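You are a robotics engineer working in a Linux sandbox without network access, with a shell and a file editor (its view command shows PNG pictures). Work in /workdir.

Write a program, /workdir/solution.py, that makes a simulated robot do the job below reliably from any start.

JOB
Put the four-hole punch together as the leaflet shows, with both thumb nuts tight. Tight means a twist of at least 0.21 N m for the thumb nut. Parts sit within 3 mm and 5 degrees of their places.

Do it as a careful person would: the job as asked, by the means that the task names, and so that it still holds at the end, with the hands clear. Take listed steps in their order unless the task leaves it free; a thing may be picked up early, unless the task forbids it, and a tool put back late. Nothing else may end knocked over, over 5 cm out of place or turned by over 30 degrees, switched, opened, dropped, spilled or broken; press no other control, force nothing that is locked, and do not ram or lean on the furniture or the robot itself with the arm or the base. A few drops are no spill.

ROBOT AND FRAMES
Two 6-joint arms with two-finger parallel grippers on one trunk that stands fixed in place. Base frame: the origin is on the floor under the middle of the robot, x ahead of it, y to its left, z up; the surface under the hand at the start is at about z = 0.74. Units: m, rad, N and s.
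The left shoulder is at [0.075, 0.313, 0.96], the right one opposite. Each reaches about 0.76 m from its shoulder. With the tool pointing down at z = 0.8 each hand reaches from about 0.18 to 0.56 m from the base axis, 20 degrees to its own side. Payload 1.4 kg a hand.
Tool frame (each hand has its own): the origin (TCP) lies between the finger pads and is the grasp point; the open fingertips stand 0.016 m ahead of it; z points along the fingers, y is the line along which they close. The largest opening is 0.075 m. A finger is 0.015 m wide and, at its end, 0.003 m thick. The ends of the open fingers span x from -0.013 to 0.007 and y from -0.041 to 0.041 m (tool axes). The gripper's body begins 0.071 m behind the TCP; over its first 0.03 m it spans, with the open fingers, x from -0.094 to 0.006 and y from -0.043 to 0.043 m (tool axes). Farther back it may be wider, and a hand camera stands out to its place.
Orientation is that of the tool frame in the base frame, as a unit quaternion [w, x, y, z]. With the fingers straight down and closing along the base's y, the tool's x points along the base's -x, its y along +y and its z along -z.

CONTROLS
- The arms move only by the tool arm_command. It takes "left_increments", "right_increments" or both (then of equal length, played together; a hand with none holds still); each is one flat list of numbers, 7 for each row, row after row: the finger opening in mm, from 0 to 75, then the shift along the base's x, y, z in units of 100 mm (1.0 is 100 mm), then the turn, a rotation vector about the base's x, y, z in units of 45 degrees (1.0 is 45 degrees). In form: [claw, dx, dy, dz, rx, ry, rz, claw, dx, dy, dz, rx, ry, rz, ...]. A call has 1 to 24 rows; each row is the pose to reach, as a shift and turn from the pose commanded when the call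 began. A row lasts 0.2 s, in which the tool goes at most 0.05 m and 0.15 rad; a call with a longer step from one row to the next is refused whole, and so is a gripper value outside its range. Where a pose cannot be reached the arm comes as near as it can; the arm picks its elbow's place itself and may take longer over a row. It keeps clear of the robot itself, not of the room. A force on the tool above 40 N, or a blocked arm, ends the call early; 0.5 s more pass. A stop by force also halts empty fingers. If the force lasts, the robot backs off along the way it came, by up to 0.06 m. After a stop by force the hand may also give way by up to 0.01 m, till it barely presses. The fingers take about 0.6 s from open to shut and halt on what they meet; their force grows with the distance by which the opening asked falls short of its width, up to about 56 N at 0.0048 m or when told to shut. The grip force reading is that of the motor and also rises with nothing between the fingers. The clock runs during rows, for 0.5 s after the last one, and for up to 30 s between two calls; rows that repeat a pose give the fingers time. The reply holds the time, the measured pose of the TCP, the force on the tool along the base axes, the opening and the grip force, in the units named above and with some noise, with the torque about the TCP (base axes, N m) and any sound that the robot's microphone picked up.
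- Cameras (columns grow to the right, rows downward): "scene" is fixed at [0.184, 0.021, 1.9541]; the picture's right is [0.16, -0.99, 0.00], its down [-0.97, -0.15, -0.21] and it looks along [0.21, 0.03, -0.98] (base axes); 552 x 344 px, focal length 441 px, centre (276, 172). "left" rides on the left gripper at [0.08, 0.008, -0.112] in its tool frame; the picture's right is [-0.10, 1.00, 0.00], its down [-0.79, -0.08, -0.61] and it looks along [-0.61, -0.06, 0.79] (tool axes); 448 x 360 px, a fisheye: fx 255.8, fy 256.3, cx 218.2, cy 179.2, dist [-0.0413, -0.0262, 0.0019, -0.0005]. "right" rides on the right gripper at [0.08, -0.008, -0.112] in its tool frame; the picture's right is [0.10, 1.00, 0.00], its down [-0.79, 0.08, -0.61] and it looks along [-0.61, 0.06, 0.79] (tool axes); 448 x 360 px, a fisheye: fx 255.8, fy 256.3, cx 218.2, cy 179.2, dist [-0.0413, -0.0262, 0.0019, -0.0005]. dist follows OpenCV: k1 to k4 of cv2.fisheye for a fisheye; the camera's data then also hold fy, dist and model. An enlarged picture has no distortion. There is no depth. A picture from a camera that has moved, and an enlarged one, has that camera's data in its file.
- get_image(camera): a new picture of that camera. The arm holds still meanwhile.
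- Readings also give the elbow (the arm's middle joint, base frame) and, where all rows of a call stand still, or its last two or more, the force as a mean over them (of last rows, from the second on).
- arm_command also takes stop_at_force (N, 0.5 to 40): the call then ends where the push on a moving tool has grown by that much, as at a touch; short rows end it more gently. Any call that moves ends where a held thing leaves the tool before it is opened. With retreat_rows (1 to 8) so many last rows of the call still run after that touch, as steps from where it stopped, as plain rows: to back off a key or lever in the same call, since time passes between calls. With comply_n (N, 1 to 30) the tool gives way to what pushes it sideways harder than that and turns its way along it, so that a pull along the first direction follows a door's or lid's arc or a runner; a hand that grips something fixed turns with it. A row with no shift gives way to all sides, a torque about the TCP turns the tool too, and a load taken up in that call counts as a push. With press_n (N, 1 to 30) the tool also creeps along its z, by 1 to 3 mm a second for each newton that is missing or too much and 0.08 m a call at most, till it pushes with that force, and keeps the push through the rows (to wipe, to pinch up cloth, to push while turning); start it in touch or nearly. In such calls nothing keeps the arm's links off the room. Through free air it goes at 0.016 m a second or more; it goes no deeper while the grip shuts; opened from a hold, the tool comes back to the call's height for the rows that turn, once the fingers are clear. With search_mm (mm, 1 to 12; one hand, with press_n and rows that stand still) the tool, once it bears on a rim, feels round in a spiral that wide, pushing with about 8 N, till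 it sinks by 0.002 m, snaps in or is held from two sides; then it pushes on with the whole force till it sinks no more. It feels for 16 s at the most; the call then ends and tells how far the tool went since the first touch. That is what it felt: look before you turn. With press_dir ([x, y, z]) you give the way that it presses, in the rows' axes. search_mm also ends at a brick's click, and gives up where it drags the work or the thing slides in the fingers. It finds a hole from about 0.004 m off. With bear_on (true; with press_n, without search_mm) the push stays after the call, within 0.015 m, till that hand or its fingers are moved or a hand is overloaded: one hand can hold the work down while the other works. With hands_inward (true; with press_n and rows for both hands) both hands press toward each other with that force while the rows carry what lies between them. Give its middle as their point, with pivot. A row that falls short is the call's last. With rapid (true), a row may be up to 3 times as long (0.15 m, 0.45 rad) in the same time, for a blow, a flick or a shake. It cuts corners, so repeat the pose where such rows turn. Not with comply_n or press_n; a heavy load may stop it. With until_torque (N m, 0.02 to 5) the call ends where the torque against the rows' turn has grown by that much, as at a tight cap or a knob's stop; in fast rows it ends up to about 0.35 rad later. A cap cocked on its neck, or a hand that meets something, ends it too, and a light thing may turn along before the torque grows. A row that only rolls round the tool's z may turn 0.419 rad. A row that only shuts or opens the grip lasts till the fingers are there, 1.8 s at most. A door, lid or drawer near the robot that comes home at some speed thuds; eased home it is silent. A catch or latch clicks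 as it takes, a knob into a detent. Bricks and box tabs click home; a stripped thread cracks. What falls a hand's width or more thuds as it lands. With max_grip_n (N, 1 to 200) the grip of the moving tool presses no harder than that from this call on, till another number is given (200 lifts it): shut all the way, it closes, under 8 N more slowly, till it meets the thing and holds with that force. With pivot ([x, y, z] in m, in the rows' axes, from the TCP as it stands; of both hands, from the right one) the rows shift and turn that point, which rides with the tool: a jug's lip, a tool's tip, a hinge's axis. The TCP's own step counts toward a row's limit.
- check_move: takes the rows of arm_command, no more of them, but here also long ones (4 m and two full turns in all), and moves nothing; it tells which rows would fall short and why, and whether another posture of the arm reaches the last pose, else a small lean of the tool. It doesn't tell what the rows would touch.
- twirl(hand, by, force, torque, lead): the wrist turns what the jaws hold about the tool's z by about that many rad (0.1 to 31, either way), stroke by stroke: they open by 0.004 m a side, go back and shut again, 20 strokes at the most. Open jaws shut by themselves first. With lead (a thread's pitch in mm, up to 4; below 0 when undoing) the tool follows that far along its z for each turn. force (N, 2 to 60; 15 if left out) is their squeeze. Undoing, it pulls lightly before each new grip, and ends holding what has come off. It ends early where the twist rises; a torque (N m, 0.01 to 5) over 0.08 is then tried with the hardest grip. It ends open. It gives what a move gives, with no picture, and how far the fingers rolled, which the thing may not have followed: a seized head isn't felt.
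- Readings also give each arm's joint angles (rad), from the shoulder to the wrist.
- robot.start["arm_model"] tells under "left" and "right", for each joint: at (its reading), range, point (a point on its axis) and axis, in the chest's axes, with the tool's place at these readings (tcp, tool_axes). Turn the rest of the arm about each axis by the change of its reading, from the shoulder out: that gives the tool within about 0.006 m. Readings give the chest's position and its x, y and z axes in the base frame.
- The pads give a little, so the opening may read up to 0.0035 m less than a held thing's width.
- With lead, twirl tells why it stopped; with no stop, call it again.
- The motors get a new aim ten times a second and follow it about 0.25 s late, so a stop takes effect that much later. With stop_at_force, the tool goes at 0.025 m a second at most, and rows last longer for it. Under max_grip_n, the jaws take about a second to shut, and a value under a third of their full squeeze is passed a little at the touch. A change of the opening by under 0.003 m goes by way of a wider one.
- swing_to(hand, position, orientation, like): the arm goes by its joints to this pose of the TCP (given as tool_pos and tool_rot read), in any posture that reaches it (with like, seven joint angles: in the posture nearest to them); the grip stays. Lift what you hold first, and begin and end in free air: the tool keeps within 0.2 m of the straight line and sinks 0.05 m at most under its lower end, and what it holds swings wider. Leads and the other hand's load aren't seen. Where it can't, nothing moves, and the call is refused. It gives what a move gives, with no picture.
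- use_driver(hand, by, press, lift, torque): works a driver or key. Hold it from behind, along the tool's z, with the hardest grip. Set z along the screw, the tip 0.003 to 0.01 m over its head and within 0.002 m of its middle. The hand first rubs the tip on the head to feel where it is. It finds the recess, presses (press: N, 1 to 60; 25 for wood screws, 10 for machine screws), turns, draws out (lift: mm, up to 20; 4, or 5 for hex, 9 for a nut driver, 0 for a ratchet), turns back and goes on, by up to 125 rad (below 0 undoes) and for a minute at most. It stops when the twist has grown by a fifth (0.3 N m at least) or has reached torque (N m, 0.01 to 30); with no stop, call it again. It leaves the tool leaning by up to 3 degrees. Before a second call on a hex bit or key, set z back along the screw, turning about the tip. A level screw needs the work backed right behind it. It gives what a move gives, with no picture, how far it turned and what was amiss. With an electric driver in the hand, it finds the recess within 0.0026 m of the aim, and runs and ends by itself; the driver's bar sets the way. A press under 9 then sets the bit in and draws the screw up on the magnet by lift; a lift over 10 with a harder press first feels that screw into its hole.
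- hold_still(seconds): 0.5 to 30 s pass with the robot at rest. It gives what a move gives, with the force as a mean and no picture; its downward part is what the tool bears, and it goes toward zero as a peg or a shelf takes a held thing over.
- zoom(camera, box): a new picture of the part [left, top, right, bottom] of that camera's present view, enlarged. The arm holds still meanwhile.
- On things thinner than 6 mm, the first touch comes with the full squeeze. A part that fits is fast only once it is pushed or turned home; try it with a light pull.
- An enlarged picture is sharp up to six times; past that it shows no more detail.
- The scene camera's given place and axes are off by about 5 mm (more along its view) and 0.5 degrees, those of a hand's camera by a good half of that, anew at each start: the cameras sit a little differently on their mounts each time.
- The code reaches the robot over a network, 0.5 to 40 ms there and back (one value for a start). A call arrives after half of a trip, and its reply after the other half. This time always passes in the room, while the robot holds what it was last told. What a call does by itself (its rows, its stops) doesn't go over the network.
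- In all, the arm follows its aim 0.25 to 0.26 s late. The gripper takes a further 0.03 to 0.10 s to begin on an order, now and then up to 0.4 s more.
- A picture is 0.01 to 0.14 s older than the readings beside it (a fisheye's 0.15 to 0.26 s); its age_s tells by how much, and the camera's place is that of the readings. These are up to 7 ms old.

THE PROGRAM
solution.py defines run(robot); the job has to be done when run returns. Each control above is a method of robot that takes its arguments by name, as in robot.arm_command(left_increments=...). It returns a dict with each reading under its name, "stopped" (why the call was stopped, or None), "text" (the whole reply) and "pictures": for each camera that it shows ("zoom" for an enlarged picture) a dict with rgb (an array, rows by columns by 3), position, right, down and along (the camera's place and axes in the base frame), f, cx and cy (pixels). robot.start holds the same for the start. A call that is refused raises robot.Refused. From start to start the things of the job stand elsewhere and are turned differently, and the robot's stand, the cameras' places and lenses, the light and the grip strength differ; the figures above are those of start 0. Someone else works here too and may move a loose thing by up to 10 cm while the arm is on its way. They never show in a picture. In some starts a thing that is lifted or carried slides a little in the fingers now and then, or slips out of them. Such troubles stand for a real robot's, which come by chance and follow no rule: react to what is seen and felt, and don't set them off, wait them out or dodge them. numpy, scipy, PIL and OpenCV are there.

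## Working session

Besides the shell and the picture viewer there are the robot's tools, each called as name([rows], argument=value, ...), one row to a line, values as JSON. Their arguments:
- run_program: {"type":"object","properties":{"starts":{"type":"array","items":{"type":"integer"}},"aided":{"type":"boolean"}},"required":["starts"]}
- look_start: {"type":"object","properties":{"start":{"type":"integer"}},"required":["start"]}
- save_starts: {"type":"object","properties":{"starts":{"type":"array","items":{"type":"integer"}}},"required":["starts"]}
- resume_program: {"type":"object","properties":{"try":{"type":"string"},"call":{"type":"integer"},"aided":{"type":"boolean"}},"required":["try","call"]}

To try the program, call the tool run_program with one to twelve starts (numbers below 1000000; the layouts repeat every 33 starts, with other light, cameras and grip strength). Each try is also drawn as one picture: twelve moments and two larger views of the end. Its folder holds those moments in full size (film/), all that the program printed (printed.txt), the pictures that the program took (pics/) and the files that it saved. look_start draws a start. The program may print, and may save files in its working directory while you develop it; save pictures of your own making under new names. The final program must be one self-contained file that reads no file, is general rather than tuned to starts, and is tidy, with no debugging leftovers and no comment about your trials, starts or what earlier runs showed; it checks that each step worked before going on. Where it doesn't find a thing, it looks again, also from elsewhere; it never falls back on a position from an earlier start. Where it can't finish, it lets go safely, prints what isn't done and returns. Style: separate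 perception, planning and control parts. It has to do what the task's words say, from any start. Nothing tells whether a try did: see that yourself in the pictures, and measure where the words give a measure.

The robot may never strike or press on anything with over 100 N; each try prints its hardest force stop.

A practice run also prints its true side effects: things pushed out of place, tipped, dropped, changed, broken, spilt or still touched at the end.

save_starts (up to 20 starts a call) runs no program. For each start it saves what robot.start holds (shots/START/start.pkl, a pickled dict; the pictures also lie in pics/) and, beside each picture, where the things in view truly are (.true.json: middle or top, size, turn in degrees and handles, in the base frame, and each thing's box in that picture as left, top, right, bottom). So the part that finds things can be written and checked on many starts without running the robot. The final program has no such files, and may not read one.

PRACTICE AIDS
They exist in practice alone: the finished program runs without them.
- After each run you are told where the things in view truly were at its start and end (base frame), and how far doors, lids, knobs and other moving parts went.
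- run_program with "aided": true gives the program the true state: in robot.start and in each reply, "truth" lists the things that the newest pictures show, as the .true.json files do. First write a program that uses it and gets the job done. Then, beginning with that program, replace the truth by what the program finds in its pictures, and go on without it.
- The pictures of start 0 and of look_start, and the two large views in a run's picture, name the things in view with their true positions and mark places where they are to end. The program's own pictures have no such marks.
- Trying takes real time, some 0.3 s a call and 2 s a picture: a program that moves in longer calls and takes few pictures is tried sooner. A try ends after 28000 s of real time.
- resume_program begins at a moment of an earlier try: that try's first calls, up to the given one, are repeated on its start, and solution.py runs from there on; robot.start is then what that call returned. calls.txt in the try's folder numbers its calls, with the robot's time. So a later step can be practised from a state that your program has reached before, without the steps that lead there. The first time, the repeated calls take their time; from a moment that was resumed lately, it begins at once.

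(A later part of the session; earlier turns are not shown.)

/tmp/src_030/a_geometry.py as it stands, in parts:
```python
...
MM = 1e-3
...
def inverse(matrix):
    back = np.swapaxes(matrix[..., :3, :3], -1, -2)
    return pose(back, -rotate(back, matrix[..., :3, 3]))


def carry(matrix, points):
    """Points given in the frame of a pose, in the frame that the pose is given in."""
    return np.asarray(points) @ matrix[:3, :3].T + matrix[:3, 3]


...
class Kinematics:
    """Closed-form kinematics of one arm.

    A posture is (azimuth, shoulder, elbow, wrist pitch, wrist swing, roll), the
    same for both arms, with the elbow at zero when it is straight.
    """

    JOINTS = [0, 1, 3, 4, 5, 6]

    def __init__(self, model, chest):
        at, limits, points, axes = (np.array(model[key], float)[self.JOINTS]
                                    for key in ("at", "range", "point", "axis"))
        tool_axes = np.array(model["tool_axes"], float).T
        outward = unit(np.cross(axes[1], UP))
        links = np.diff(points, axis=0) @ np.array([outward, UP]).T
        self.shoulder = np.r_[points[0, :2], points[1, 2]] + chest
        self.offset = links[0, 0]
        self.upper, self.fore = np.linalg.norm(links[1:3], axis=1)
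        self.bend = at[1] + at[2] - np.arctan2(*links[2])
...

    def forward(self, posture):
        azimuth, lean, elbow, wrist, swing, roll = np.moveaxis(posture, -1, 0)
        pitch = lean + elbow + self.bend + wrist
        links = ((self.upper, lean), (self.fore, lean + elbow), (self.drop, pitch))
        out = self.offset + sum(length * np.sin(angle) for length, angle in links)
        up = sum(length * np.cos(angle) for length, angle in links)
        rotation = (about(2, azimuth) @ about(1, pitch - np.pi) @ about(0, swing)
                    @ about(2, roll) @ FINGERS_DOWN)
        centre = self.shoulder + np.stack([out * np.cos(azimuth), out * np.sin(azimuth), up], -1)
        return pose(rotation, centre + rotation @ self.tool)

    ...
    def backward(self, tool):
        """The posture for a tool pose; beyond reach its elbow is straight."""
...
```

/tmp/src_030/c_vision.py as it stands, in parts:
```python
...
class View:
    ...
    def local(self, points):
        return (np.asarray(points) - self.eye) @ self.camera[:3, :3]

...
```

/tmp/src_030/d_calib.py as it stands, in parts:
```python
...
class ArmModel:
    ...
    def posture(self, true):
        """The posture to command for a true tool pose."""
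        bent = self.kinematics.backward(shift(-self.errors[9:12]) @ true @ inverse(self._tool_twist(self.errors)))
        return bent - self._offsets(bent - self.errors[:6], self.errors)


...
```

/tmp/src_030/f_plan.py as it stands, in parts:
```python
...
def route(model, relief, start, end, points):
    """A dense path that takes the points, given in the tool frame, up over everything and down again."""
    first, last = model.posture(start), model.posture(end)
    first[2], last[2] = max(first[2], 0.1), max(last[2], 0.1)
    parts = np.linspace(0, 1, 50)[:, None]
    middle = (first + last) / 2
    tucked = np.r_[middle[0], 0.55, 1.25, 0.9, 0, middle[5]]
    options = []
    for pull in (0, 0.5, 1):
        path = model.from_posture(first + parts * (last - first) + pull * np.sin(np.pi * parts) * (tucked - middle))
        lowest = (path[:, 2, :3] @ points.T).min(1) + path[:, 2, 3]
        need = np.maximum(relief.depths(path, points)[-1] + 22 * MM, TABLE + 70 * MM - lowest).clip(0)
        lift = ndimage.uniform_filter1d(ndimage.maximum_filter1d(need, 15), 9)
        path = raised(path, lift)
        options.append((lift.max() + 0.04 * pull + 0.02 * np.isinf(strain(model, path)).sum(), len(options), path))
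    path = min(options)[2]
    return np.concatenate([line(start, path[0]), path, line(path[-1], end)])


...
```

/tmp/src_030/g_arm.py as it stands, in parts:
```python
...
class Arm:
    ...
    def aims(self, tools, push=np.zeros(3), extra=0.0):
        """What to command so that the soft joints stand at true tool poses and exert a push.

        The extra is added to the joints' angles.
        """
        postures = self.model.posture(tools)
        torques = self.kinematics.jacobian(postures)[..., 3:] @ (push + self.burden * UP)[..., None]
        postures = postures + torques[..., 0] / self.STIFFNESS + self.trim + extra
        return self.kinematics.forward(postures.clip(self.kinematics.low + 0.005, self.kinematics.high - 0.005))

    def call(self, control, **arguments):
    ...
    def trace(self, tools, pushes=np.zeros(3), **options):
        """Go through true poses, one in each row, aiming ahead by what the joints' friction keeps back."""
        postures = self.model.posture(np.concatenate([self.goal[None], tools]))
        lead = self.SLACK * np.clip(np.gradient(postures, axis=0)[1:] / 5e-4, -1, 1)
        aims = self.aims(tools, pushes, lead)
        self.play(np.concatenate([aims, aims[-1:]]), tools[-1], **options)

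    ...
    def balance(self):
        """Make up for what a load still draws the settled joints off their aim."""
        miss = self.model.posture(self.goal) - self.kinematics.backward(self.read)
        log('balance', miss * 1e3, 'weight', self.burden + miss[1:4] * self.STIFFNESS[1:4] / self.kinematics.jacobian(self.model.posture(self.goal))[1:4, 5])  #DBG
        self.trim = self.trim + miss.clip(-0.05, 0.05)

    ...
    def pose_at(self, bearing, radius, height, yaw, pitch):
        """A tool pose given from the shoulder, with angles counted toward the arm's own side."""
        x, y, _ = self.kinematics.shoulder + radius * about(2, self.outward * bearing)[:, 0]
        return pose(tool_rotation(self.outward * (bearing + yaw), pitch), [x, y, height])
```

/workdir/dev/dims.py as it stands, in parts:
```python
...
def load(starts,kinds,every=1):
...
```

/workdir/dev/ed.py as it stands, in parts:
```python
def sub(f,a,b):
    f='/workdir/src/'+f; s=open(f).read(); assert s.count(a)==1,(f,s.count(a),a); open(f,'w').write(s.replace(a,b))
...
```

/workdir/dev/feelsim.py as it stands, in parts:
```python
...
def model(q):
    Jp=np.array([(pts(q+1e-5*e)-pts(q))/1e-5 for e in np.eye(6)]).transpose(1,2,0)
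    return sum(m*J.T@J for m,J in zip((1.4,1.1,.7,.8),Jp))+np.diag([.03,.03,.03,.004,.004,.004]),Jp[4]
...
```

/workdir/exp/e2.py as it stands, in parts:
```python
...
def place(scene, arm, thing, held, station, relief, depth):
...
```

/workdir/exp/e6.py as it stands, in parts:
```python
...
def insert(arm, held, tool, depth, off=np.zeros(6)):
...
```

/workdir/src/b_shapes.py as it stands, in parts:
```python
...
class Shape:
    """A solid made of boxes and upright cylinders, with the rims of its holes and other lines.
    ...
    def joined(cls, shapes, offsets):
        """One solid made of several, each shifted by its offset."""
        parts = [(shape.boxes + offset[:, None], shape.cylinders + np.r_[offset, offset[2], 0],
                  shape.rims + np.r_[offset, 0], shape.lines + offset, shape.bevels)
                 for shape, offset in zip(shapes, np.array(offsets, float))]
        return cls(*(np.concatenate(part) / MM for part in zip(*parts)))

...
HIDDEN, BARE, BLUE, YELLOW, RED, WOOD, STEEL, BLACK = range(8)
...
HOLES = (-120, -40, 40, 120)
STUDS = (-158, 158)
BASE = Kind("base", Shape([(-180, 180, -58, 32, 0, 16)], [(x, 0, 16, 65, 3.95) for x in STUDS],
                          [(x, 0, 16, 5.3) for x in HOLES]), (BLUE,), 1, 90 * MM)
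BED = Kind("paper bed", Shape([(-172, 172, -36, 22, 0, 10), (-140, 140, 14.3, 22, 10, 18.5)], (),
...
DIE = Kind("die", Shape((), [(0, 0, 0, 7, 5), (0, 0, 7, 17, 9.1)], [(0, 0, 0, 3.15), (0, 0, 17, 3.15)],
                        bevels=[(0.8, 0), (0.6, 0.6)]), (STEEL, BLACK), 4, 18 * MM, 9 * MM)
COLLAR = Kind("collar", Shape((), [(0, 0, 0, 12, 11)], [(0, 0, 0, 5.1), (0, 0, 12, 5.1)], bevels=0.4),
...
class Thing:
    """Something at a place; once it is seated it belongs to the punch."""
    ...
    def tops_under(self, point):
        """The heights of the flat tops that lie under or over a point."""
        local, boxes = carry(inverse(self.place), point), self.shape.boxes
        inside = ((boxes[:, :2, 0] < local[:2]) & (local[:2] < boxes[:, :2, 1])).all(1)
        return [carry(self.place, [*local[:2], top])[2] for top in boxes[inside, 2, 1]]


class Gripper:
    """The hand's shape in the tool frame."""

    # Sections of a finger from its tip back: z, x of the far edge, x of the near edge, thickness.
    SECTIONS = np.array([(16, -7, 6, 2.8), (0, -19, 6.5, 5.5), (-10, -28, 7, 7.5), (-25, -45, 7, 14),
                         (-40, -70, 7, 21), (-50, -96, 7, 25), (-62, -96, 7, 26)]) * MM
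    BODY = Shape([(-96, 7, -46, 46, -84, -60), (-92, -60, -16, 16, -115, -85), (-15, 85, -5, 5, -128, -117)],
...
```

```bash
cd /workdir; ls runs | tail -20; ls runs/030_start5 runs/030_start5/film | head -50; cat dev/close.py dev/dims.py dev/fake.py | head -220
```

```text
029_start4
029_start5
029_start6
029_start7
029_start8
029_start9
030_start0
030_start1
030_start11
030_start12
030_start16
030_start18
030_start2
030_start3
030_start5
030_start7
030_start8
030_start9
031_start9
032_start9
runs/030_start5:
calls.txt
dbg
film
film.png
log.txt
pics
printed.txt
solution.py

runs/030_start5/film:
00_0s.png
01_43s.png
02_123s.png
03_193s.png
04_314s.png
05_489s.png
06_798s.png
07_982s.png
08_1215s.png
09_1496s.png
10_1842s.png
11_2203s.png
import sys; sys.path.insert(0,'/workdir/dev'); import lib
from sol import *
class R: pass
def load(run,tag='survey'):
    D=pickle.load(open('/workdir/runs/%s/dbg/ck_%s.pkl'%(run,tag),'rb')); r=R(); r.start=D['start']; r.Refused=Exception
    return begin(r,(run,tag))[1]
if __name__=='__main__':
    s=int(sys.argv[1]); run='021_start%d'%s; scene=load(run); C=pickle.load(open('/workdir/runs/%s/dbg/close.pkl'%run,'rb'))
    for side,i,post,op,pics,truth,tool in C:
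        arm=[a for a in scene.arms if a.side==side][0]; t=scene.things[i]; DBG['robot'].truth=truth
        if not t.kind.small: continue
        V=Shot(arm.model,post,op,pics).views(); I=Inspection(V,scene.besides(t))
        b=carry(t.place,[0,0,t.shape.cylinders[-1,2:4].mean()])
        g=I.identify(b,[t.kind])
        n=show('c',V,[g.thing] if g else [],'%s p%.0f'%(t.kind.name,np.degrees(np.arccos(-tool[2,2]))))
        print(s,n,t.kind.name,'tilt %.0f'%np.degrees(t.tilt),' | '.join('t%.0f %.0f c%.2f e%.2f' % (np.degrees(g.thing.tilt), g.evidence, g.colour, g.edges) for g in I.ranking[:3]), (g.thing.middle-t.middle)*1e3 if g else None)
import sys,glob; sys.path.insert(0,'/workdir/dev'); import lib, close
from sol import *
np.set_printoptions(precision=2,suppress=True,linewidth=200)
P0=dict(bx=180,by0=-58,by1=32,bz0=0,bz1=18,sr=3.95,sz=66,hr=5.3,ex=172,ey0=-36,ey1=22,ez=10,fx=140,fy=14.3,fz=18.5,er=9.85,esr=4.8,gx=172,gy=13,gz=16,cr=9,cd=3,gr=3.3,gsr=4.8)
def shapes(p):
    return dict(base=Shape([(-p['bx'],p['bx'],p['by0'],p['by1'],p['bz0'],p['bz1'])],[(x,0,18,p['sz'],p['sr']) for x in STUDS],[(x,0,p['bz1'],p['hr']) for x in HOLES]),
     bed=Shape([(-p['ex'],p['ex'],p['ey0'],p['ey1'],0,p['ez']),(-p['fx'],p['fx'],p['fy'],p['ey1'],p['ez'],p['fz'])],(),[(x,0,p['ez'],p['er']) for x in HOLES]+[(x,0,p['ez'],p['esr']) for x in STUDS]),
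     guide=Shape([(-p['gx'],p['gx'],-p['gy'],p['gy'],0,p['gz'])],(),[(x,0,p['gz'],p['cr']) for x in HOLES]+[(x,0,p['gz']-p['cd'],p['gr']) for x in HOLES]+[(x,0,p['gz'],p['gsr']) for x in STUDS]))
ORDER=['die','paper bed','collar','guide bar','thumb nut','spring','pin']
def composite(p,kind):
    S=shapes(p); k=ORDER.index(kind); L=[(S['base'],(0,0,0))]
    if k>0: L+=[(DIE.shape,(x,0,11)) for x in HOLES]
    if k>1: L+=[(S['bed'],(0,0,18))]
    if k>2: L+=[(COLLAR.shape,(x,0,28)) for x in STUDS]
    if k>3: L+=[(S['guide'],(0,0,40))]
    if k>4: L+=[(NUT.shape,(x,0,56)) for x in STUDS]
    if k>5: L+=[(SPRING.shape,(x,0,53)) for x in HOLES]
    return Shape.joined([s for s,_ in L],[np.array(o)*MM for _,o in L])
def load(starts,kinds,every=1):
    data=[]
    for s in starts:
        scene=close.load('030_start%d'%s); K=KINDS()
        for f in sorted(glob.glob('/workdir/runs/030_start%d/dbg/ref*.pkl'%s))[::every]:
            D=pickle.load(open(f,'rb')); left,post,op,pics=D['shots'][0]
            if D['kind'] not in kinds or post[2]<.5: continue
            place=D['place'].copy(); place=on_table(*place[:2,3],yaw_of(place))
            data.append([Shot(scene.arms[0 if left else 1].model,post,op,pics).views(),place,[Thing(K[n],q) for n,q in D['hiding']],D['kind'],'%d:%s'%(s,f[-8:-4])])
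    return data
SP=[.005,.005,.01,.005,.005,.003]
if __name__=='__main__':
    data=load((0,3,5,7,9,12),('die','collar','thumb nut','spring'),3)
    keep=[]
    for d in data:
        f=locate(d[0],composite(P0,d[3]),d[1],SP,6*MM,d[2])
        print(d[4],d[3],'%.2f %.0f'%(f.share,f.length*1e3),twist_between(d[1],f.place)*1e3,flush=True)
        if f.share>.6: d[1]=f.place; keep.append(d)
    pickle.dump([(d[4],d[1]) for d in keep],open('/tmp/dims.pkl','wb'))
import sys; sys.path.insert(0,'/workdir/dev'); import lib, close
import sol; from sol import *
def fake_scene(run='019_start7'):
    scene=close.load(run); spy=DBG['robot']; arms={a.side:a for a in scene.arms}
    pic=pickle.load(open('/workdir/runs/025_start7/dbg/held0002.pkl','rb'))['shots'][0][3][0]
    class Fake:
        Refused=Exception; width=0.02; t=0; stuck=False
        def __init__(s): s.aim={k:a.aim.copy() for k,a in arms.items()}; s.grip={k:.075 for k in arms}; s.start=spy.start
        def reply(s):
            r=dict(spy.start); r.update(stopped=None,text='',time=s.t)
            for k in arms:
                r[k+'_tool_pos']=s.aim[k][:3,3]; r[k+'_tool_rot']=Rotation.from_matrix(s.aim[k][:3,:3]).as_quat(scalar_first=True); r[k+'_gripper_width']=s.grip[k] or s.width
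            return r
        def arm_command(s,**kw):
            for k in arms:
                if k+'_increments' in kw:
                    R=np.reshape(kw[k+'_increments'],(-1,7)); assert 1<=len(R)<=24 and (R[:,0]>=0).all() and (R[:,0]<=75.0001).all()
                    P=twisted(s.aim[k],np.c_[R[:,4:]*np.pi/4,R[:,1:4]/10]); Q=np.concatenate([s.aim[k][None],P]); d=twist_between(Q[:-1],Q[1:]); f=3 if kw.get('rapid') else 1
                    assert np.linalg.norm(d[:,:3],axis=1).max()<.15*f and np.linalg.norm(d[:,3:],axis=1).max()<.05*f, d
                    s.aim[k]=P[-1]; s.grip[k]=R[-1,0]/1e3; s.t+=.5+.2*len(R)
            return s.reply()
        def swing_to(s,hand,position,orientation,like): s.aim[hand]=pose(Rotation.from_quat(orientation,scalar_first=True).as_matrix(),position); s.t+=2; return s.reply()
        def hold_still(s,seconds): s.t+=seconds; return s.reply()
        def zoom(s,camera,box):
            assert 0<=box[0]<box[2]<=448 and 0<=box[1]<box[3]<=360,box
            C=s.aim[camera]@arms[camera].given_mount; p=dict(pic); p.update(right=C[:3,0],down=C[:3,1],along=C[:3,2],position=C[:3,3],f=300); return dict(pictures=dict(zoom=p),time=s.t)
    spy.r=Fake()
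    real=sol.refine
    def refine(views,shape,place,*a,**k):
        f=real(views,shape,place,*a,**k); return Fit(place,f.information,0.9,0.3)
    sol.refine=refine
    sol.locate=lambda views,shape,place,spread,reach,others=(),swing=0,level=True: refine(views,shape,place,spread,reach,others)
    def near(views,thing,others): spy.r.width=thing.kind.width-.001; return thing.place
    sol.small_part_closely=sol.bar_closely=near
    return scene
if __name__=='__main__':
    scene=fake_scene(*sys.argv[1:]); DBG['twist']=2; job=Job(scene); open('/tmp/w/log.txt','w')
    Arm.SLACK=Arm.SLACK*0; land=Arm.land
    def fake_land(s,goal,speed=.04,press=0):
        f=sys._getframe(1); n=f.f_code.co_name
        if n=='start_thread' and speed==.02 and not press: return
        if n=='sound': goal=f.f_locals['touch']
        if n=='sink' and f.f_locals['self'].kind is PIN: goal=raised(goal,.005)
        land(s,goal,speed,press)
    Arm.land=fake_land
    Screwing.AIMED_TWIST=-1; Screwing.MOST_TURNS=2
    job.assemble(); job.stand_clear(); print(DBG['t'],DBG['calls'],time.process_time())
```

View /workdir/start0/pics/000_scene.png

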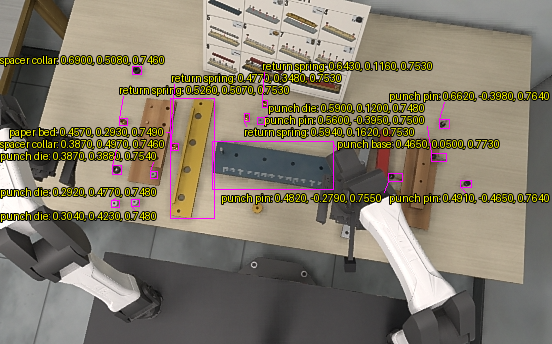

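```bash
cd /workdir; cat dev/trunk.py | head -40; grep -h "out of reach" runs/030_*/log.txt | cut -c1-330 | head -12; grep -c "out of reach" runs/030_*/log.txt; grep -h "reply" runs/030_*/log.txt | grep -v "stopped in" | sed 's/^ *[0-9]* *[0-9]* *[0-9]* *//; s/[0-9.]\+/N/g' | cut -c1-200 | sort | uniq -c | sort -rn | head -20
```

```text
import sys,glob,json; sys.path.insert(0,'/workdir/dev'); import lib, close
from sol import *
from PIL import Image
def shots(run,scene):
    out={}
    for f in sorted(glob.glob('/workdir/runs/%s/pics/*_zoom.json'%run)):
        n=int(f.split('/')[-1][:3]); p=json.load(open(f)); p['rgb']=np.array(Image.open(f[:-4]+'png').convert('RGB'))
        if n>121: break
        arm=scene.arms[n>62]; read=picture_pose(p)@inverse(arm.given_mount)
        out[n]=Shot(arm.model,arm.kinematics.backward(read),.075,[p]).views()[0]
    return out
if __name__=='__main__':
    run='021_start16'; scene=close.load(run); V=shots(run,scene)
    box=eval(sys.argv[1]); K=Kind('x',Shape([box]),())
    ims=[overlay(V[n],[Thing(K,pose())],str(n)) for n in (10,15,54,59,70,75,79,113,114,109,110,118)]
    cv2.imwrite('/tmp/w/a.png',np.vstack([np.hstack(ims[i:i+4]) for i in (0,4,8)])[:,:,::-1])
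 1929  101 1247   reply arm_command ["left hand out of reach, approached as far as the arm can: row 10 (row 10: the arm can't take that pose from this posture; short by 0.03 m and 0.105 rad)", "left joints allow a turn about the tool's z of: [1.92, -2.269]"]
 1885  117 1278   reply arm_command ["right hand out of reach, approached as far as the arm can: row 3 (row 3: the arm can't take that pose from this posture; short by 0.008 m and 0.0 rad)", "right joints allow a turn about the tool's z of: [1.92, -2.094]", 'stops so far: 4, the hardest at 40 N', 'stopped in row 3 (right hand): 
 1910  118 1299   reply arm_command ["right hand out of reach, approached as far as the arm can: row 5 (row 5: the arm can't take that pose from this posture; short by 0.008 m and 0.0 rad)", "right joints allow a turn about the tool's z of: [1.92, -2.094]", 'stops so far: 11, the hardest at 40 N', 'stopped in row 5 (right hand):
 1200   99  758   reply arm_command ["right hand out of reach, approached as far as the arm can: row 3 (row 3: the arm would meet the robot's body; short by 0.011 m and 0.0 rad)", "right joints allow a turn about the tool's z of: [0.0, -0.175]"]
 1208   99  764   reply arm_command ['right hand out of reach, approached as far as the arm can: row 1 (row 1: joint 4 at its end (1 is at the shoulder); short by 0.019 m and 0.0 rad)', "right joints allow a turn about the tool's z of: [0.873, 0.0]"]
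 1305  125  866   reply arm_command ["right hand out of reach, approached as far as the arm can: row 8 (row 8: the arm would meet the robot's body; short by 0.017 m and 0.0 rad)", "right joints allow a turn about the tool's z of: [0.873, -0.873]"]
 1306  125  868   reply arm_command ["right hand out of reach, approached as far as the arm can: row 1 (row 1: the arm would meet the robot's body; short by 0.009 m and 0.0 rad)", "right joints allow a turn about the tool's z of: [0.873, -0.873]"]
 1307  125  870   reply arm_command ["right hand out of reach, approached as far as the arm can: row 1 (row 1: the arm would meet the robot's body; short by 0.003 m and 0.0 rad)", "right joints allow a turn about the tool's z of: [0.873, -0.873]"]
 1308  125  871   reply arm_command ["right hand out of reach, approached as far as the arm can: row 1 (row 1: the arm would meet the robot's body; short by 0.004 m and 0.0 rad)", "right joints allow a turn about the tool's z of: [0.0, 0.0]"]
 1311  125  873   reply arm_command ['right hand out of reach, approached as far as the arm can: row 7 (row 7: joint 4 at its end (1 is at the shoulder); short by 0.011 m and 0.0 rad)', "right joints allow a turn about the tool's z of: [0.873, 0.0]"]
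 1314  125  876   reply arm_command ['right hand out of reach, approached as far as the arm can: row 1 (row 1: joint 4 at its end (1 is at the shoulder); short by 0.017 m and 0.0 rad)', "right joints allow a turn about the tool's z of: [0.873, 0.0]"]
 1414  154  978   reply arm_command ["right hand out of reach, approached as far as the arm can: row 8 (row 8: the arm would meet the robot's body; short by 0.017 m and 0.0 rad)", "right joints allow a turn about the tool's z of: [0.873, -0.873]"]
runs/030_start0/log.txt:1
runs/030_start1/log.txt:0
runs/030_start11/log.txt:0
runs/030_start12/log.txt:2
runs/030_start16/log.txt:14
runs/030_start18/log.txt:0
runs/030_start2/log.txt:0
runs/030_start3/log.txt:0
runs/030_start5/log.txt:0
runs/030_start7/log.txt:0
runs/030_start8/log.txt:11
runs/030_start9/log.txt:0
   2413 reply arm_command ["left joints allow a turn about the tool's z of: [N, -N]"]
   2153 reply arm_command ["right joints allow a turn about the tool's z of: [N, -N]"]
    210 reply arm_command ["right joints allow a turn about the tool's z of: [N, N]"]
    143 reply arm_command ["left joints allow a turn about the tool's z of: [N, N]"]
    121 reply swing_to ['stops so far: N, the hardest at N N']
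    120 reply hold_still ['stops so far: N, the hardest at N N']
     45 reply arm_command ["right joints allow a turn about the tool's z of: [N, -N]", 'stops so far: N, the hardest at N N']
     10 reply arm_command ['right hand out of reach, approached as far as the arm can: row N (row N: joint N, N at its end (N is at the shoulder); short by N m and N rad)', "right joints allow a turn about th
      9 reply arm_command ["right hand out of reach, approached as far as the arm can: row N (row N: the arm would meet the robot's body; short by N m and N rad)", "right joints allow a turn about the tool's 
      9 reply arm_command ["left joints allow a turn about the tool's z of: [N, -N]", 'stops so far: N, the hardest at N N']
      6 reply arm_command ['right hand out of reach, approached as far as the arm can: row N (row N: joint N at its end (N is at the shoulder); short by N m and N rad)', "right joints allow a turn about the t
      2 reply arm_command ["right joints allow a turn about the tool's z of: [N, -N]", 'stops so far: N']
      1 reply arm_command ["left hand out of reach, approached as far as the arm can: row N (row N: the arm can't take that pose from this posture; short by N m and N rad)", "left joints allow a turn about th
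```

```bash
cd /workdir; cat dev/surv.py dev/plan.py dev/lib.py | head -120; for s in 0 1 2 3 5 7 8 9 11 12 16 18; do echo -n "$s: "; grep -c SEATED runs/030_start$s/log.txt | tr '\n' ' '; tail -3 runs/030_start$s/log.txt | head -2 | cut -c1-100 | tr '\n' '|'; echo; done
```

```text
import sys,pickle,time; sys.path.insert(0,'/workdir/dev'); import lib; from sol import *
class FakeRobot:
    def __init__(s,start): s.start=start
def load(s,run='018'):
    D=pickle.load(open(f'/workdir/runs/{run}_start{s}/dbg/survey.pkl','rb')); r=FakeRobot(D['start'])
    arms={k:Arm(r,k) for k in('left','right')}; shots={k:[] for k in arms}; fing={k:[] for k in arms}; T=list(D['start']['truth'])
    def mk(side,op,pics):
        a=arms[side]; return Shot(a.model,a.kinematics.backward(picture_pose(pics[-1])@inverse(a.given_mount)),op,pics)
    for side,read,op,pics,tr in D['shots']:
        shots[side].append(mk(side,op,pics))
        for t in tr: T+=t or []
    for side,read,op,pics in D['fingers']: fing[side].append(mk(side,op,pics))
    U=[]
    for t in T:
        if not any(u['name']==t['name'] and np.linalg.norm(np.subtract(u['centre'],t['centre']))<.004 for u in U): U.append(t)
    return arms,shots,fing,U
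NAMES={'punch base':BASE,'paper bed':BED,'press bar':HANDLE,'guide bar':GUIDE,'punch die':DIE,'return spring':SPRING,'punch pin':PIN,'spacer collar':COLLAR,'thumb nut':NUT}
def big(s,run='018'):
    t0=time.time(); arms,shots,fing,T=load(s,run); log('==== start',s)
    for k,a in arms.items():
        a.model.table=table_colour(views_of(shots[k]))
        any(fit_mount(f) for f in fing[k])
        align_wrist(a.model,shots[k])
    S=shots['left']+shots['right']; models=[a.model for a in arms.values()]
    trunk=Thing(TRUNK,on_table(0,0,0)); things=[]
    for kind in(BASE,BED,HANDLE,GUIDE):
        t=spot_large(S,kind,things+[trunk])
        if t: things.append(t)
        else: print('missing',kind.name)
    sg=sight(S,things,.018,.04); off=calibrate(models,sg)
    print(s,'r1',len(sg),np.percentile(off,[50,80,100]),'%.1fs'%(time.time()-t0),end=' ')
    for i,t in enumerate(things):
        if t.kind in(BASE,BED): things[i]=best_reading(S,[t,Thing(t.kind,end_for_end(t))],[o for o in things if o is not t])
    sg=sight(S,things,.005); off=calibrate(models,sg)
    print('r2',len(sg),np.percentile(off,[50,80,100]),'%.1fs'%(time.time()-t0))
    for _ in range(2):
        r=spot_large(S,DIE_RACK,things+[trunk])
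        if r:
            sg=sight(S,[r],.008,.04); print('rack',len(sg),end=' ')
            r.place=refine(best_views(S,r.middle,.15,6),Shape([PLATE]),r.place,[1e-4,1e-4,.05,.01,.01,1e-5],6*MM,things).place
            things.append(best_reading(S,[Thing(k,p) for k in(DIE_RACK,PIN_RACK) for p in(r.place,end_for_end(r))],things))
    print('%.1fs'%(time.time()-t0))
    for t in things:
        tt=[x for x in T if NAMES.get(x['name']) is t.kind]
        if tt: print('     ',t.kind.name,(t.middle[:2]-tt[0]['centre'][:2])*1e3,'%.1f'%np.degrees(wrap(yaw_of(t.place)-np.radians(tt[0]['yaw']))),end='')
    print()
    return arms,S,T,things,trunk
if __name__=='__main__':
    for s in map(int,sys.argv[1:]):
        arms,S,T,things,trunk=big(s)
        pickle.dump(({k:(a.model.errors,a.model.mount,a.model.table) for k,a in arms.items()},[(t.kind.name,t.place) for t in things]),open(f'/tmp/w/cal{s}.pkl','wb'))
from mos import *
KN={k.name:k for k in BARS+SMALL_PARTS+(DIE_RACK,PIN_RACK,LEAFLET,TRUNK)}
def world(s): return [Thing(KN[n],p) for n,p in pickle.load(open(f'/tmp/w/world{s}.pkl','rb'))]
STEPS=[(DIE,HOLES,9),(BED,[0],16),(COLLAR,STUDS,26),(GUIDE,[0],38),(NUT,STUDS,54),(SPRING,HOLES,51),(PIN,HOLES,40),(HANDLE,[0],82)]
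def desc(m,models,tool):
    q=m.posture(tool); return '%s pitch %3.0f elbow %.2f'%('LR'[models.index(m)],np.degrees(np.arccos(-tool[2,2])),q[2])
if __name__=='__main__':
  for s in map(int,sys.argv[1:]):
    arms,S,T,things,fing=cal(s); W=world(s); models=[a.model for a in arms.values()]; bare=bare_table(S); base=W[0]
    print('== start',s,'base',base.place[:2,3]*1e3,'%.0f'%np.degrees(yaw_of(base.place)),'bare',np.ptp(np.argwhere(bare),axis=0)*2)
    for kind,xs,z in STEPS:
        goals=[Station(base.place@shift([x*MM,0,z*MM]),0,True) for x in xs]
        for t in sorted([w for w in W if w.kind is kind],key=lambda w:w.middle[0]):
            for hop in range(4):
                t0=time.time(); others=[w for w in W if w is not t]; P=Planner(models,t,others,bare); m=P.first_move(goals)
                k=None if m or not kind.small else P.raking()
                if k: print('  RAKE',kind.name,t.middle*1e3,k.way*1e3,'cost %.1f'%k.cost,desc(k.model,models,k.tool),'%.1fs'%(time.time()-t0)); t.place=shift(.04*unit(k.way))@t.place; continue
                if not m: print('  FAIL',kind.name,t.middle*1e3,'tilt %.0f'%np.degrees(t.tilt),'take',P.taking(Station(t.place)).min(1),'leave',[P.leaving(g).min(1) for g in goals]); goals.pop(); W.remove(t); break
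                held=Thing(kind,inverse(m.tool)@t.place); c,tool=setting_down(m.model,P.relief,held,m.station); tool=tool if np.isfinite(c) else None
                if m.cost>float(os.environ.get("C",10)) or not m.station.final or tool is None: print('  %-10s'%kind.name,(t.middle[:2]*1e3).round(),'t%.0f'%np.degrees(t.tilt),'cost %.1f'%m.cost,desc(m.model,models,m.tool),'room %.0f'%(P.relief.room(m.model,m.tool[None],kind.width+.004)[0]*1e3),'->',(m.station.place[:2,3]*1e3).round(),desc(m.model,models,tool) if tool is not None else None,'%.1fs'%(time.time()-t0))
                t.place=m.station.place
                if m.station.final: t.seated=True; goals=[g for g in goals if g is not m.station]; break
import sys,glob,re,types
def load(upto='y'):
    src=[f for f in sorted(glob.glob('/workdir/src/[a-y]_*.py')) if f.split('/')[-1][0]<=upto]
    m=types.ModuleType('sol'); sys.modules['sol']=m
    for i,f in enumerate(src):
        exec(compile(re.sub(r'(?m)^from [a-z]_\w+ import.*$','',open(f).read()),f,'exec'),m.__dict__)
        if i==0: exec(compile(open('/workdir/dev/dbg.py').read(),'dbg','exec'),m.__dict__)
    import os; m.DBG['dir']=os.environ.get('WDIR','/tmp/w'); os.makedirs('/tmp/w',exist_ok=True)
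    return m
load()
0: 17  2688  169 1895   reply arm_command ["right joints allow a turn about the tool's z of: [2.094, -2.09| 2688  169 1895 END peak 205|
1: 7  1029  141  929   reply arm_command ["right joints allow a turn about the tool's z of: [2.094, -2.09| 1029  141  929 END peak 322|
2: 7  1545  249 1608   reply arm_command ["left joints allow a turn about the tool's z of: [2.094, -2.094| 1545  249 1608 END peak 340|
3: 8   868   72  552   reply arm_command ["right joints allow a turn about the tool's z of: [2.094, -2.09|  868   72  552 END peak 212|
5: 19  2203   98 1494   reply arm_command ["left joints allow a turn about the tool's z of: [2.094, -2.094| 2203   98 1494 END peak 233|
7: 9  1496  153 1217   reply arm_command ["right joints allow a turn about the tool's z of: [2.094, -2.09| 1496  153 1217 END peak 292|
8: 7  1459  222 1382   reply arm_command ["left joints allow a turn about the tool's z of: [2.094, -2.269| 1459  222 1382 END peak 315|
9: 13  1898  131 1593   reply arm_command ["left joints allow a turn about the tool's z of: [2.094, -2.094| 1898  131 1593 END peak 227|
11: 4   833  131  833   reply arm_command ["right joints allow a turn about the tool's z of: [2.094, -2.09|  833  131  833 END peak 326|
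12: 16  1922  118 1306   reply arm_command ["right joints allow a turn about the tool's z of: [2.094, -2.09| 1922  118 1306 END peak 295|
16: 6  1723  270 1258   reply arm_command ["right joints allow a turn about the tool's z of: [2.094, -2.09| 1723  270 1258 END peak 200|
18: 7  1305  178 1265   reply arm_command ["left joints allow a turn about the tool's z of: [2.094, -2.094| 1305  178 1265 END peak 312|
```

```bash
cd /workdir; grep -n -B14 -m1 "out of reach" runs/030_start16/log.txt | grep -v "joints allow a turn.*\]\"\]$" | cut -c1-220; echo; grep -E "out of reach|PICK|SETBACK" runs/030_start8/log.txt | grep -B1 -A1 "out of reach" | cut -c1-230 | head -30; sed -n '756,760p' runs/030_start16/calls.txt | cut -c1-400
```

```text
816- 1175   96  753 blob 0.45 [ 856. -563.   23.] 4 -- collar t0 -186 c-0.26 e0.27
817- 1175   96  753 blob 0.44 [ 856. -578.   23.] 4 -- collar t0 -213 c-0.27 e0.27
818- 1175   96  753 blob 0.44 [ 856. -683.   23.] 4 -- collar t0 -245 c-0.31 e0.30
819- 1175   96  753 blob 0.43 [ 787. -494.   61.] 3 -- collar t0 -11 c0.00 e0.13
820- 1175   98  753 blob 0.42 [ 406. -185.   23.] 4 -- collar t91 53 c0.11 e0.46 | collar t88 52 c0.11 e0.43 | collar t17 46 c0.14 e0.35
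821- 1175   98  753 blob 0.42 [181.  82.  61.] 3 -- collar t0 54 c0.47 e0.15
822- 1175   98  753 blob 0.42 [184. 103.  23.] 3 OK collar t0 772 c1.00 e0.59
823- 1175   98  753 found collar [181.6 108.7 746.4] tilt 0 truth [185. 100. 746.] tilt 0 yaw 155.0 err [-3.4  8.7  0.4]
824- 1175   98  753 PICK collar right [181.6 108.7 746.4] tilt 0 cost 9.8 pitch 30 final
827- 1199   99  757  close 670 c1.00 e0.71 [0.  0.  7.1 0. ]
828- 1199   99  757  fit 0.94 [-5.9  5.  -0.   0.   0.7  1.7]
829- 1199   99  757  delta [-7.   4.8  0.  -0.1 -1.4  3.7] truth [185. 100. 746.] tilt 0 yaw 155.0 err [-3.4  7.4  4.1]

  575   94  393 PICK guide bar right [ 487.6 -275.1  748. ] tilt 0 cost 5.9 pitch 30 final
  679   97  446   reply arm_command ['right hand out of reach, approached as far as the arm can: row 8 (row 8: joint 4, 6 at its end (1 is at the shoulder); short by 0.002 m and 0.105 rad)', "right joints allow a turn about the to
  680   97  447   reply arm_command ['right hand out of reach, approached as far as the arm can: row 4 (row 4: joint 4, 6 at its end (1 is at the shoulder); short by 0.011 m and 0.087 rad)', "right joints allow a turn about the to
  682   98  449   reply arm_command ['right hand out of reach, approached as far as the arm can: row 1 (row 1: joint 4, 6 at its end (1 is at the shoulder); short by 0.006 m and 0.035 rad)', "right joints allow a turn about the to
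  682   98  450   reply arm_command ['right hand out of reach, approached as far as the arm can: row 1 (row 1: joint 4, 6 at its end (1 is at the shoulder); short by 0.006 m and 0.122 rad)', "right joints allow a turn about the to
  690   98  454   reply arm_command ['right hand out of reach, approached as far as the arm can: row 8 (row 8: joint 6 at its end (1 is at the shoulder); short by 0.002 m and 0.105 rad)', "right joints allow a turn about the tool'
  691   98  455   reply arm_command ['right hand out of reach, approached as far as the arm can: row 3 (row 3: joint 4, 6 at its end (1 is at the shoulder); short by 0.01 m and 0.035 rad)', "right joints allow a turn about the too
  692   98  457   reply arm_command ['right hand out of reach, approached as far as the arm can: row 1 (row 1: joint 4, 6 at its end (1 is at the shoulder); short by 0.005 m and 0.052 rad)', "right joints allow a turn about the to
  693   98  458   reply arm_command ['right hand out of reach, approached as far as the arm can: row 1 (row 1: joint 4, 6 at its end (1 is at the shoulder); short by 0.006 m and 0.122 rad)', "right joints allow a turn about the to
  700   98  462   reply arm_command ['right hand out of reach, approached as far as the arm can: row 8 (row 8: joint 4, 6 at its end (1 is at the shoulder); short by 0.003 m and 0.087 rad)', "right joints allow a turn about the to
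  702   98  463   reply arm_command ['right hand out of reach, approached as far as the arm can: row 3 (row 3: joint 4, 6 at its end (1 is at the shoulder); short by 0.01 m and 0.035 rad)', "right joints allow a turn about the too
  703   98  465   reply arm_command ['right hand out of reach, approached as far as the arm can: row 1 (row 1: joint 4, 6 at its end (1 is at the shoulder); short by 0.009 m and 0.035 rad)', "right joints allow a turn about the to
  712   99  470 SETBACK the guide bar isn't down on its seat
756 1198.7 s arm_command
757 1198.8 s zoom
758 1200.1 s arm_command
759 1201.7 s arm_command
760 1202.6 s arm_command
```

```bash
cd /workdir; grep -h "nut \(landed\|turned\|pulled\|tight\)" runs/030_start{0,3,5,7,9,12}/log.txt | sed 's/grip.*tcp/tcp/' | cut -c17-110 | head -60; grep -h "nut stroke" runs/030_start3/log.txt | sed 's/moment.*tcp/tcp/' | cut -c17-110 | head -12; ls runs/030_start2/pics | head -8; python3 - <<'E'
import sys; sys.path.insert(0,'/workdir/dev'); import lib, close
from sol import *
s=close.load('030_start2'); k=s.arms[0].kinematics; print(k.low,k.high,k.upper,k.fore,k.drop,k.tool*1e3,k.bend)
E
```

```text
  nut landed open 26.6 tcp [-2.3 -0.4 28.3] yaw -78.9
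  nut turned 18 open 26.6 tcp [ 3.3 -0.  28.6] yaw 46.2
  nut pulled open 26.6 tcp [ 2.6 -0.  38. ] yaw 45.7
  nut landed open 26.4 tcp [-2.7  1.3 27.5] yaw -78.7
  nut turned 18 open 26.4 tcp [ 7.8  8.  24.9] yaw 46.6
  nut pulled open 26.4 tcp [ 8.9  9.9 32.6] yaw 46.5
  nut landed open 26.4 tcp [-3.  -3.3 27.4] yaw -78.7
  nut turned 18 open 26.4 tcp [ 1.   2.7 24.6] yaw 46.8
  nut pulled open 26.4 tcp [ 0.7  4.2 26.1] yaw 47.1
  nut tight open 26.4 tcp [-0.1 -1.2 18.7] yaw -95.7
  nut landed open 26.3 tcp [ 1.9 -4.5 31.2] yaw -40.8
  nut turned 18 open 26.7 tcp [-0.1  1.9 27.7] yaw 84.5
  nut pulled open 26.7 tcp [-0.4  0.1 28.3] yaw 84.4
  nut tight open 24.8 tcp [  5.  -11.9  19.9] yaw -58.9
  nut landed open 25.2 tcp [-0.9 -3.7 24. ] yaw -33.5
  nut turned 18 open 25.3 tcp [-2.3  3.2 19.8] yaw 91.5
  nut pulled open 25.3 tcp [-2.6  2.5 19.9] yaw 91.4
  nut landed open 26.7 tcp [-4.2  1.1 10.1] yaw -37.3
  nut turned 18 open 24.9 tcp [-4.3  0.9 10.2] yaw 94.8
  nut pulled open 24.9 tcp [-5.   1.4  9.3] yaw 95.1
  nut landed open 24.9 tcp [-1.8 -1.7 10.4] yaw -34.9
  nut landed open 26.7 tcp [-3.5 -0.5  9.2] yaw -36.0
  nut landed open 26.4 tcp [ 0.7 -4.5 28. ] yaw -38.2
  nut turned 18 open 26.4 tcp [-1.2  4.2 24.8] yaw 87.1
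  nut pulled open 26.4 tcp [-2.2  4.7 25.1] yaw 87.5
  nut tight open 24.7 tcp [ 0.9 -2.3 23.3] yaw -73.4
  nut landed open 26.0 tcp [-1.2  0.  23.9] yaw -74.8
  nut turned 18 open 25.7 tcp [ 0.5  0.5 23.3] yaw 50.3
  nut pulled open 25.6 tcp [-0.5  0.4 24. ] yaw 50.6
  nut tight open 26.7 tcp [-1.1 -0.4 18.9] yaw -91.5
  nut landed open 25.1 tcp [ 3.8 -6.3 27.3] yaw -54.9
  nut turned 16 open 25.1 tcp [-3.2 -1.2 21.9] yaw 100.6
  nut pulled open 25.1 tcp [-1.5 -1.6 22.5] yaw 100.7
  nut landed open 26.4 tcp [-2.  -1.3 29.8] yaw -73.8
  nut turned 18 open 26.4 tcp [ 2.6  1.5 27.5] yaw 50.8
  nut pulled open 26.4 tcp [ 1.9  2.2 29.3] yaw 50.5
  nut tight open 26.4 tcp [ 0.6 -0.5 22.5] yaw -92.7
  nut landed open 26.6 tcp [-1.2 -3.  25.2] yaw -44.9
  nut turned 18 open 26.6 tcp [-4.   3.8 21.7] yaw 75.3
  nut pulled open 26.6 tcp [-4.4  3.7 22.7] yaw 75.4
  nut tight open 26.6 tcp [ 0.9 -3.7 20.8] yaw -60.5
  nut landed open 25.9 tcp [-2.  -0.2 27.3] yaw -86.3
  nut turned 18 open 25.9 tcp [ 1.7 -1.2 25.3] yaw 33.7
  nut pulled open 25.9 tcp [ 1.2  0.2 26.4] yaw 33.4
  nut tight open 26.1 tcp [-0.5  1.  17.4] yaw -92.0
  nut landed open 26.6 tcp [ 0.6 -3.7 25.9] yaw -37.1
  nut turned 18 open 26.6 tcp [-2.6  5.9 22.9] yaw 82.8
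  nut pulled open 26.6 tcp [-3.2  6.3 24.4] yaw 82.7
  nut tight open 26.2 tcp [ 0.6 -0.3 23.1] yaw -48.0
  nut landed open 25.0 tcp [-1.7 -1.7 28.4] yaw -80.9
  nut turned 18 open 25.0 tcp [ 1.5 -0.6 29.1] yaw 39.3
  nut pulled open 25.0 tcp [-0.9 -0.8 35.1] yaw 39.4
  nut landed open 25.0 tcp [-2.1 -0.2 28.9] yaw -81.0
  nut turned 18 open 25.0 tcp [ 6.7  9.3 25.9] yaw 39.9
  nut pulled open 25.0 tcp [ 8.6 11.4 32. ] yaw 40.3
  nut landed open 25.0 tcp [-3.4 -4.4 28.3] yaw -81.0
  nut turned 18 open 25.0 tcp [ 0.7  1.9 26.1] yaw 39.8
  nut pulled open 25.0 tcp [ 0.4  4.4 27.5] yaw 40.0
  nut tight open 26.8 tcp [ 0.  -2.1 20.4] yaw -98.3
  nut stroke open 25.7 grip 9.0 tcp [-1.6  6.1 21.2] yaw 91.8
  nut stroke open 25.7 grip 14.6 tcp [-2.1  7.6 21.7] yaw 92.3
  nut stroke open 25.3 grip 14.6 tcp [-2.4  7.9 20.6] yaw 92.2
  nut stroke open 25.9 grip 9.5 tcp [-2.   7.8 21.5] yaw 92.2
  nut stroke open 25.6 grip 10.2 tcp [-2.   7.6 20.4] yaw 92.3
  nut stroke open 25.6 grip 10.2 tcp [-1.7  6.6 20.3] yaw 92.2
  nut stroke open 25.5 grip 9.6 tcp [-1.7  7.  20.8] yaw 92.3
  nut stroke open 25.2 grip 16.0 tcp [-2.3  7.5 20. ] yaw 92.0
  nut stroke open 25.3 grip 9.0 tcp [-1.5  7.  20.7] yaw 92.3
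000_left.json
000_left.png
000_right.json
000_right.png
000_scene.json
000_scene.png
007_zoom.json
007_zoom.png
[-3.  -1.5 -0.2 -1.5 -1.5 -2.1] [2.6 2.1 2.8 1.5 1.5 2.1] 0.26397760237142676 0.25226899518092005 0.07404256628537377 [ 44.   -0.1 166.3] 0.2402130485138423
```

```bash
cd /workdir/dev; python3 - <<'E'
from ed import *
sub('b_shapes.py','''Shape([(-180, 180, -58, 32, 0, 16)], [(x, 0, 16, 65, 3.95) for x in STUDS],
                          [(x, 0, 16, 5.3) for x in HOLES])''','''Shape([(-180, 180, -58, 32, 0, 18)], [(x, 0, 18, 66, 3.95) for x in STUDS],
                          [(x, 0, 18, 5.3) for x in HOLES])''')
sub('b_shapes.py','(STEEL, BLACK), 4, 18 * MM, 9 * MM)','(STEEL, BLACK), 4, 18 * MM, 10 * MM)')
sub('b_shapes.py','''        return [carry(self.place, [*local[:2], top])[2] for top in boxes[inside, 2, 1]]
''','''        return [carry(self.place, [*local[:2], top])[2] for top in boxes[inside, 2, 1]]


def as_one(things):
    """Things that are all turned alike, as one thing in the frame of the first."""
    first = things[0]
    offsets = [carry(inverse(first.place), thing.place[:3, 3]) for thing in things]
    return Thing(replace(first.kind, shape=Shape.joined([thing.shape for thing in things], offsets)), first.place)
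''')
# elbow
sub('a_geometry.py','''    JOINTS = [0, 1, 3, 4, 5, 6]
''','''    JOINTS = [0, 1, 3, 4, 5, 6]
    # An arm that is straighter than this shakes.
    LEAST_ELBOW = 0.32
''')
sub('a_geometry.py','''    def forward(self, posture):
''','''    def allowed(self, posture):
        """The nearest posture that keeps the joints off their ends and the elbow bent."""
        short = np.maximum(self.LEAST_ELBOW - posture[..., 2:3], 0)
        return (posture + short * [0, -0.49, 1, -0.51, 0, 0]).clip(self.low + 0.005, self.high - 0.005)

    def forward(self, posture):
''')
sub('g_arm.py','''        postures = postures + torques[..., 0] / self.STIFFNESS + self.trim + extra
        return self.kinematics.forward(postures.clip(self.kinematics.low + 0.005, self.kinematics.high - 0.005))
''','''        postures = postures + torques[..., 0] / self.STIFFNESS + self.trim + extra
        return self.kinematics.forward(self.kinematics.allowed(postures))
''')
sub('g_arm.py','''        miss = self.model.posture(self.goal) - self.kinematics.backward(self.read)
''','''        miss = self.kinematics.allowed(self.model.posture(self.goal)) - self.kinematics.backward(self.read)
''')
sub('g_arm.py','''        postures = self.model.posture(np.concatenate([self.goal[None], tools]))
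''','''        postures = self.kinematics.allowed(self.model.posture(np.concatenate([self.goal[None], tools])))
''')
sub('f_plan.py','''    first, last = model.posture(start), model.posture(end)
    first[2], last[2] = max(first[2], 0.1), max(last[2], 0.1)
''','''    first, last = model.kinematics.allowed(model.posture(np.array([start, end])))
''')
E
cd /workdir; python3 - <<'E'
import sys,glob; sys.path.insert(0,'/workdir/dev'); import lib, close
from sol import *
s=close.load('030_start16'); 
for a in s.arms:
    print([round(float(a.model.posture(a.pose_at(*v))[2]),2) for v in s.VIEWPOINTS], a.model.posture(a.rest), a.model.errors[9:12]*1e3)
E
cat exp/self.py | head -40; tail -30 runs/031_start9/log.txt | cut -c1-200
```

```text
[1.97, 1.77, 0.87, 0.63, 0.59, 0.62, 1.24, 1.41, 0.65, 0.57, 0.55, 1.1] [ 1.4  0.3  1.2  1.5  0.  -0. ] [-8.6 12.4  0.8]
[1.98, 1.8, 1.01, 0.79, 0.78, 0.78, 1.31, 1.52, 0.89, 0.85, 0.86, 1.23] [-1.5  0.3  1.2  1.4 -0.  -0.1] [14.3  2.8 -2.6]
def rows_of(arm, aims):
    t = twist_between(arm.aim, np.asarray(aims))
    return np.c_[np.full(len(t), 75), t[:, 3:] * 10, t[:, :3] * 4 / np.pi].ravel().tolist()

def run(robot):
    robot, scene = begin(robot)
    out = []
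    L, R = scene.arms
    L.swing(L.rest)
    K = R.kinematics
    R.swing(R.model.from_posture(np.array([0.2, 0.7, 0.7, 0.9, 0, 0.0])))
    def check(arm, aims, tag):
        try:
            r = robot.r.check_move(**{arm.side + '_increments': rows_of(arm, aims)})
            text = r['text']
        except robot.Refused as e:
            text = 'REFUSED ' + str(e)
        out.append((tag, np.asarray(aims), text))
    for swing in (-0.7, -0.35, 0, 0.35, 0.7):
        for roll in np.arange(-2, 2.01, 0.25):
            P = np.array([[0.2, 0.7, 0.7, w, swing, roll] for w in np.linspace(0.84, 1.53, 24)])
            check(R, K.forward(P), ('wrist', swing, roll))
    for y in (-0.3, -0.15, 0.0, 0.1):
        for yaw in np.radians(np.arange(-135, 181, 45)):
            for pitch in (0, 0.4):
                rot = tool_rotation(yaw, pitch)
                aims = [pose(rot, [0.3, y, 0.9])] + [pose(rot, [x, y, 0.76]) for x in np.linspace(0.29, 0.158, 23)]
                if np.isfinite(strain(R.model, aims[1][None]))[0]:
                    check(R, aims, ('trunk', y, yaw, pitch))
    dump('checks', out)
    R.swing(R.rest)
    relief = Relief(scene.things + [Thing(HANDLE, raised(on_table(0.5, 0.2, 0), 0.06))])
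    for k, (x, y, pitch) in enumerate(((0.61, 0.122, 23), (0.654, 0.462, 30))):
        tool = pose(tool_rotation(np.arctan2(y - 0.313, x - 0.075), np.radians(pitch)), [x, y, 0.757])
        L.travel(raised(tool, 0.1), relief)
        for stage in range(2):
            for i in range(3):
                log('after', k, stage, i, twist_between(L.aim, L.read) * 1e3, np.array(L.reading('joint angles')) * 1e3)
                if i < 2:
                    shot = L.look(tool[:3, 3], 0.25); show('t', shot.views())
   13    1    4 DESYNC [ -9.9 -31.8   3.5   3.5  -2.3  12.1] [-0.3  1.3  0.   1.2 -0.  -0. ] [-0.3  1.2  0.1  1.1 -0.  -0. ]
   14    1    5 after 0 0 0 [ 33.4 101.2   5.2 -20.1   6.1 -32.6] [ 312. 1279.    0.  407. 1159. 1560.  -24.]
   15    1    7 after 0 0 1 [ 51.2 155.6   4.2 -31.4   9.6 -47.5] [ 312. 1279.    0.  463. 1159. 1562.  -23.]
   16    1    9 after 0 0 2 [ 50.8 153.6   4.3 -31.3   9.5 -47.4] [ 312. 1279.    0.  463. 1159. 1560.  -23.]
   19    1   11 after 0 1 0 [ 15.4  42.9   4.   -9.6   2.  -15.1] [ 314. 1286.    0.  545.  951. 1562.  -23.]
   20    1   13 after 0 1 1 [ 16.   46.8   3.8 -10.4   2.2 -17.1] [ 314. 1286.    0.  553.  946. 1562.  -23.]
   21    1   15 after 0 1 2 [ 16.   46.8   3.8 -10.4   2.2 -17.1] [ 314. 1286.    0.  553.  946. 1562.  -23.]
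   34    1   20 after 1 0 0 [-10.7  35.    2.   -5.9  -1.4 -13.2] [-267. 1314.    0.  305. 1031. 1564.  -10.]
   36    1   22 after 1 0 1 [-19.2  67.2   3.  -11.8  -3.1 -23.9] [-267. 1314.    0.  339. 1031. 1564.  -10.]
   37    1   24 after 1 0 2 [-19.2  67.2   3.  -11.8  -3.1 -23.9] [-267. 1314.    0.  339. 1031. 1564.  -10.]
   39    1   26 after 1 1 0 [-17.1  65.8   3.5 -16.3  -4.5 -24.6] [-267. 1344.    0.  490.  846. 1564.  -10.]
   40    1   28 after 1 1 1 [-27.8 103.5   2.2 -25.8  -7.1 -36.3] [-267. 1344.    0.  527.  850. 1564.  -10.]
   42    1   30 after 1 1 2 [-27.8 103.5   2.2 -25.7  -7.1 -36.3] [-267. 1344.    0.  527.  850. 1564.  -10.]
   47    1   34   reply arm_command ['stops so far: 1, the hardest at 40 N', 'stopped in row 2 (left hand): the force on the tool passed its limit at 40 N (the readings are from after the stop); the c
```

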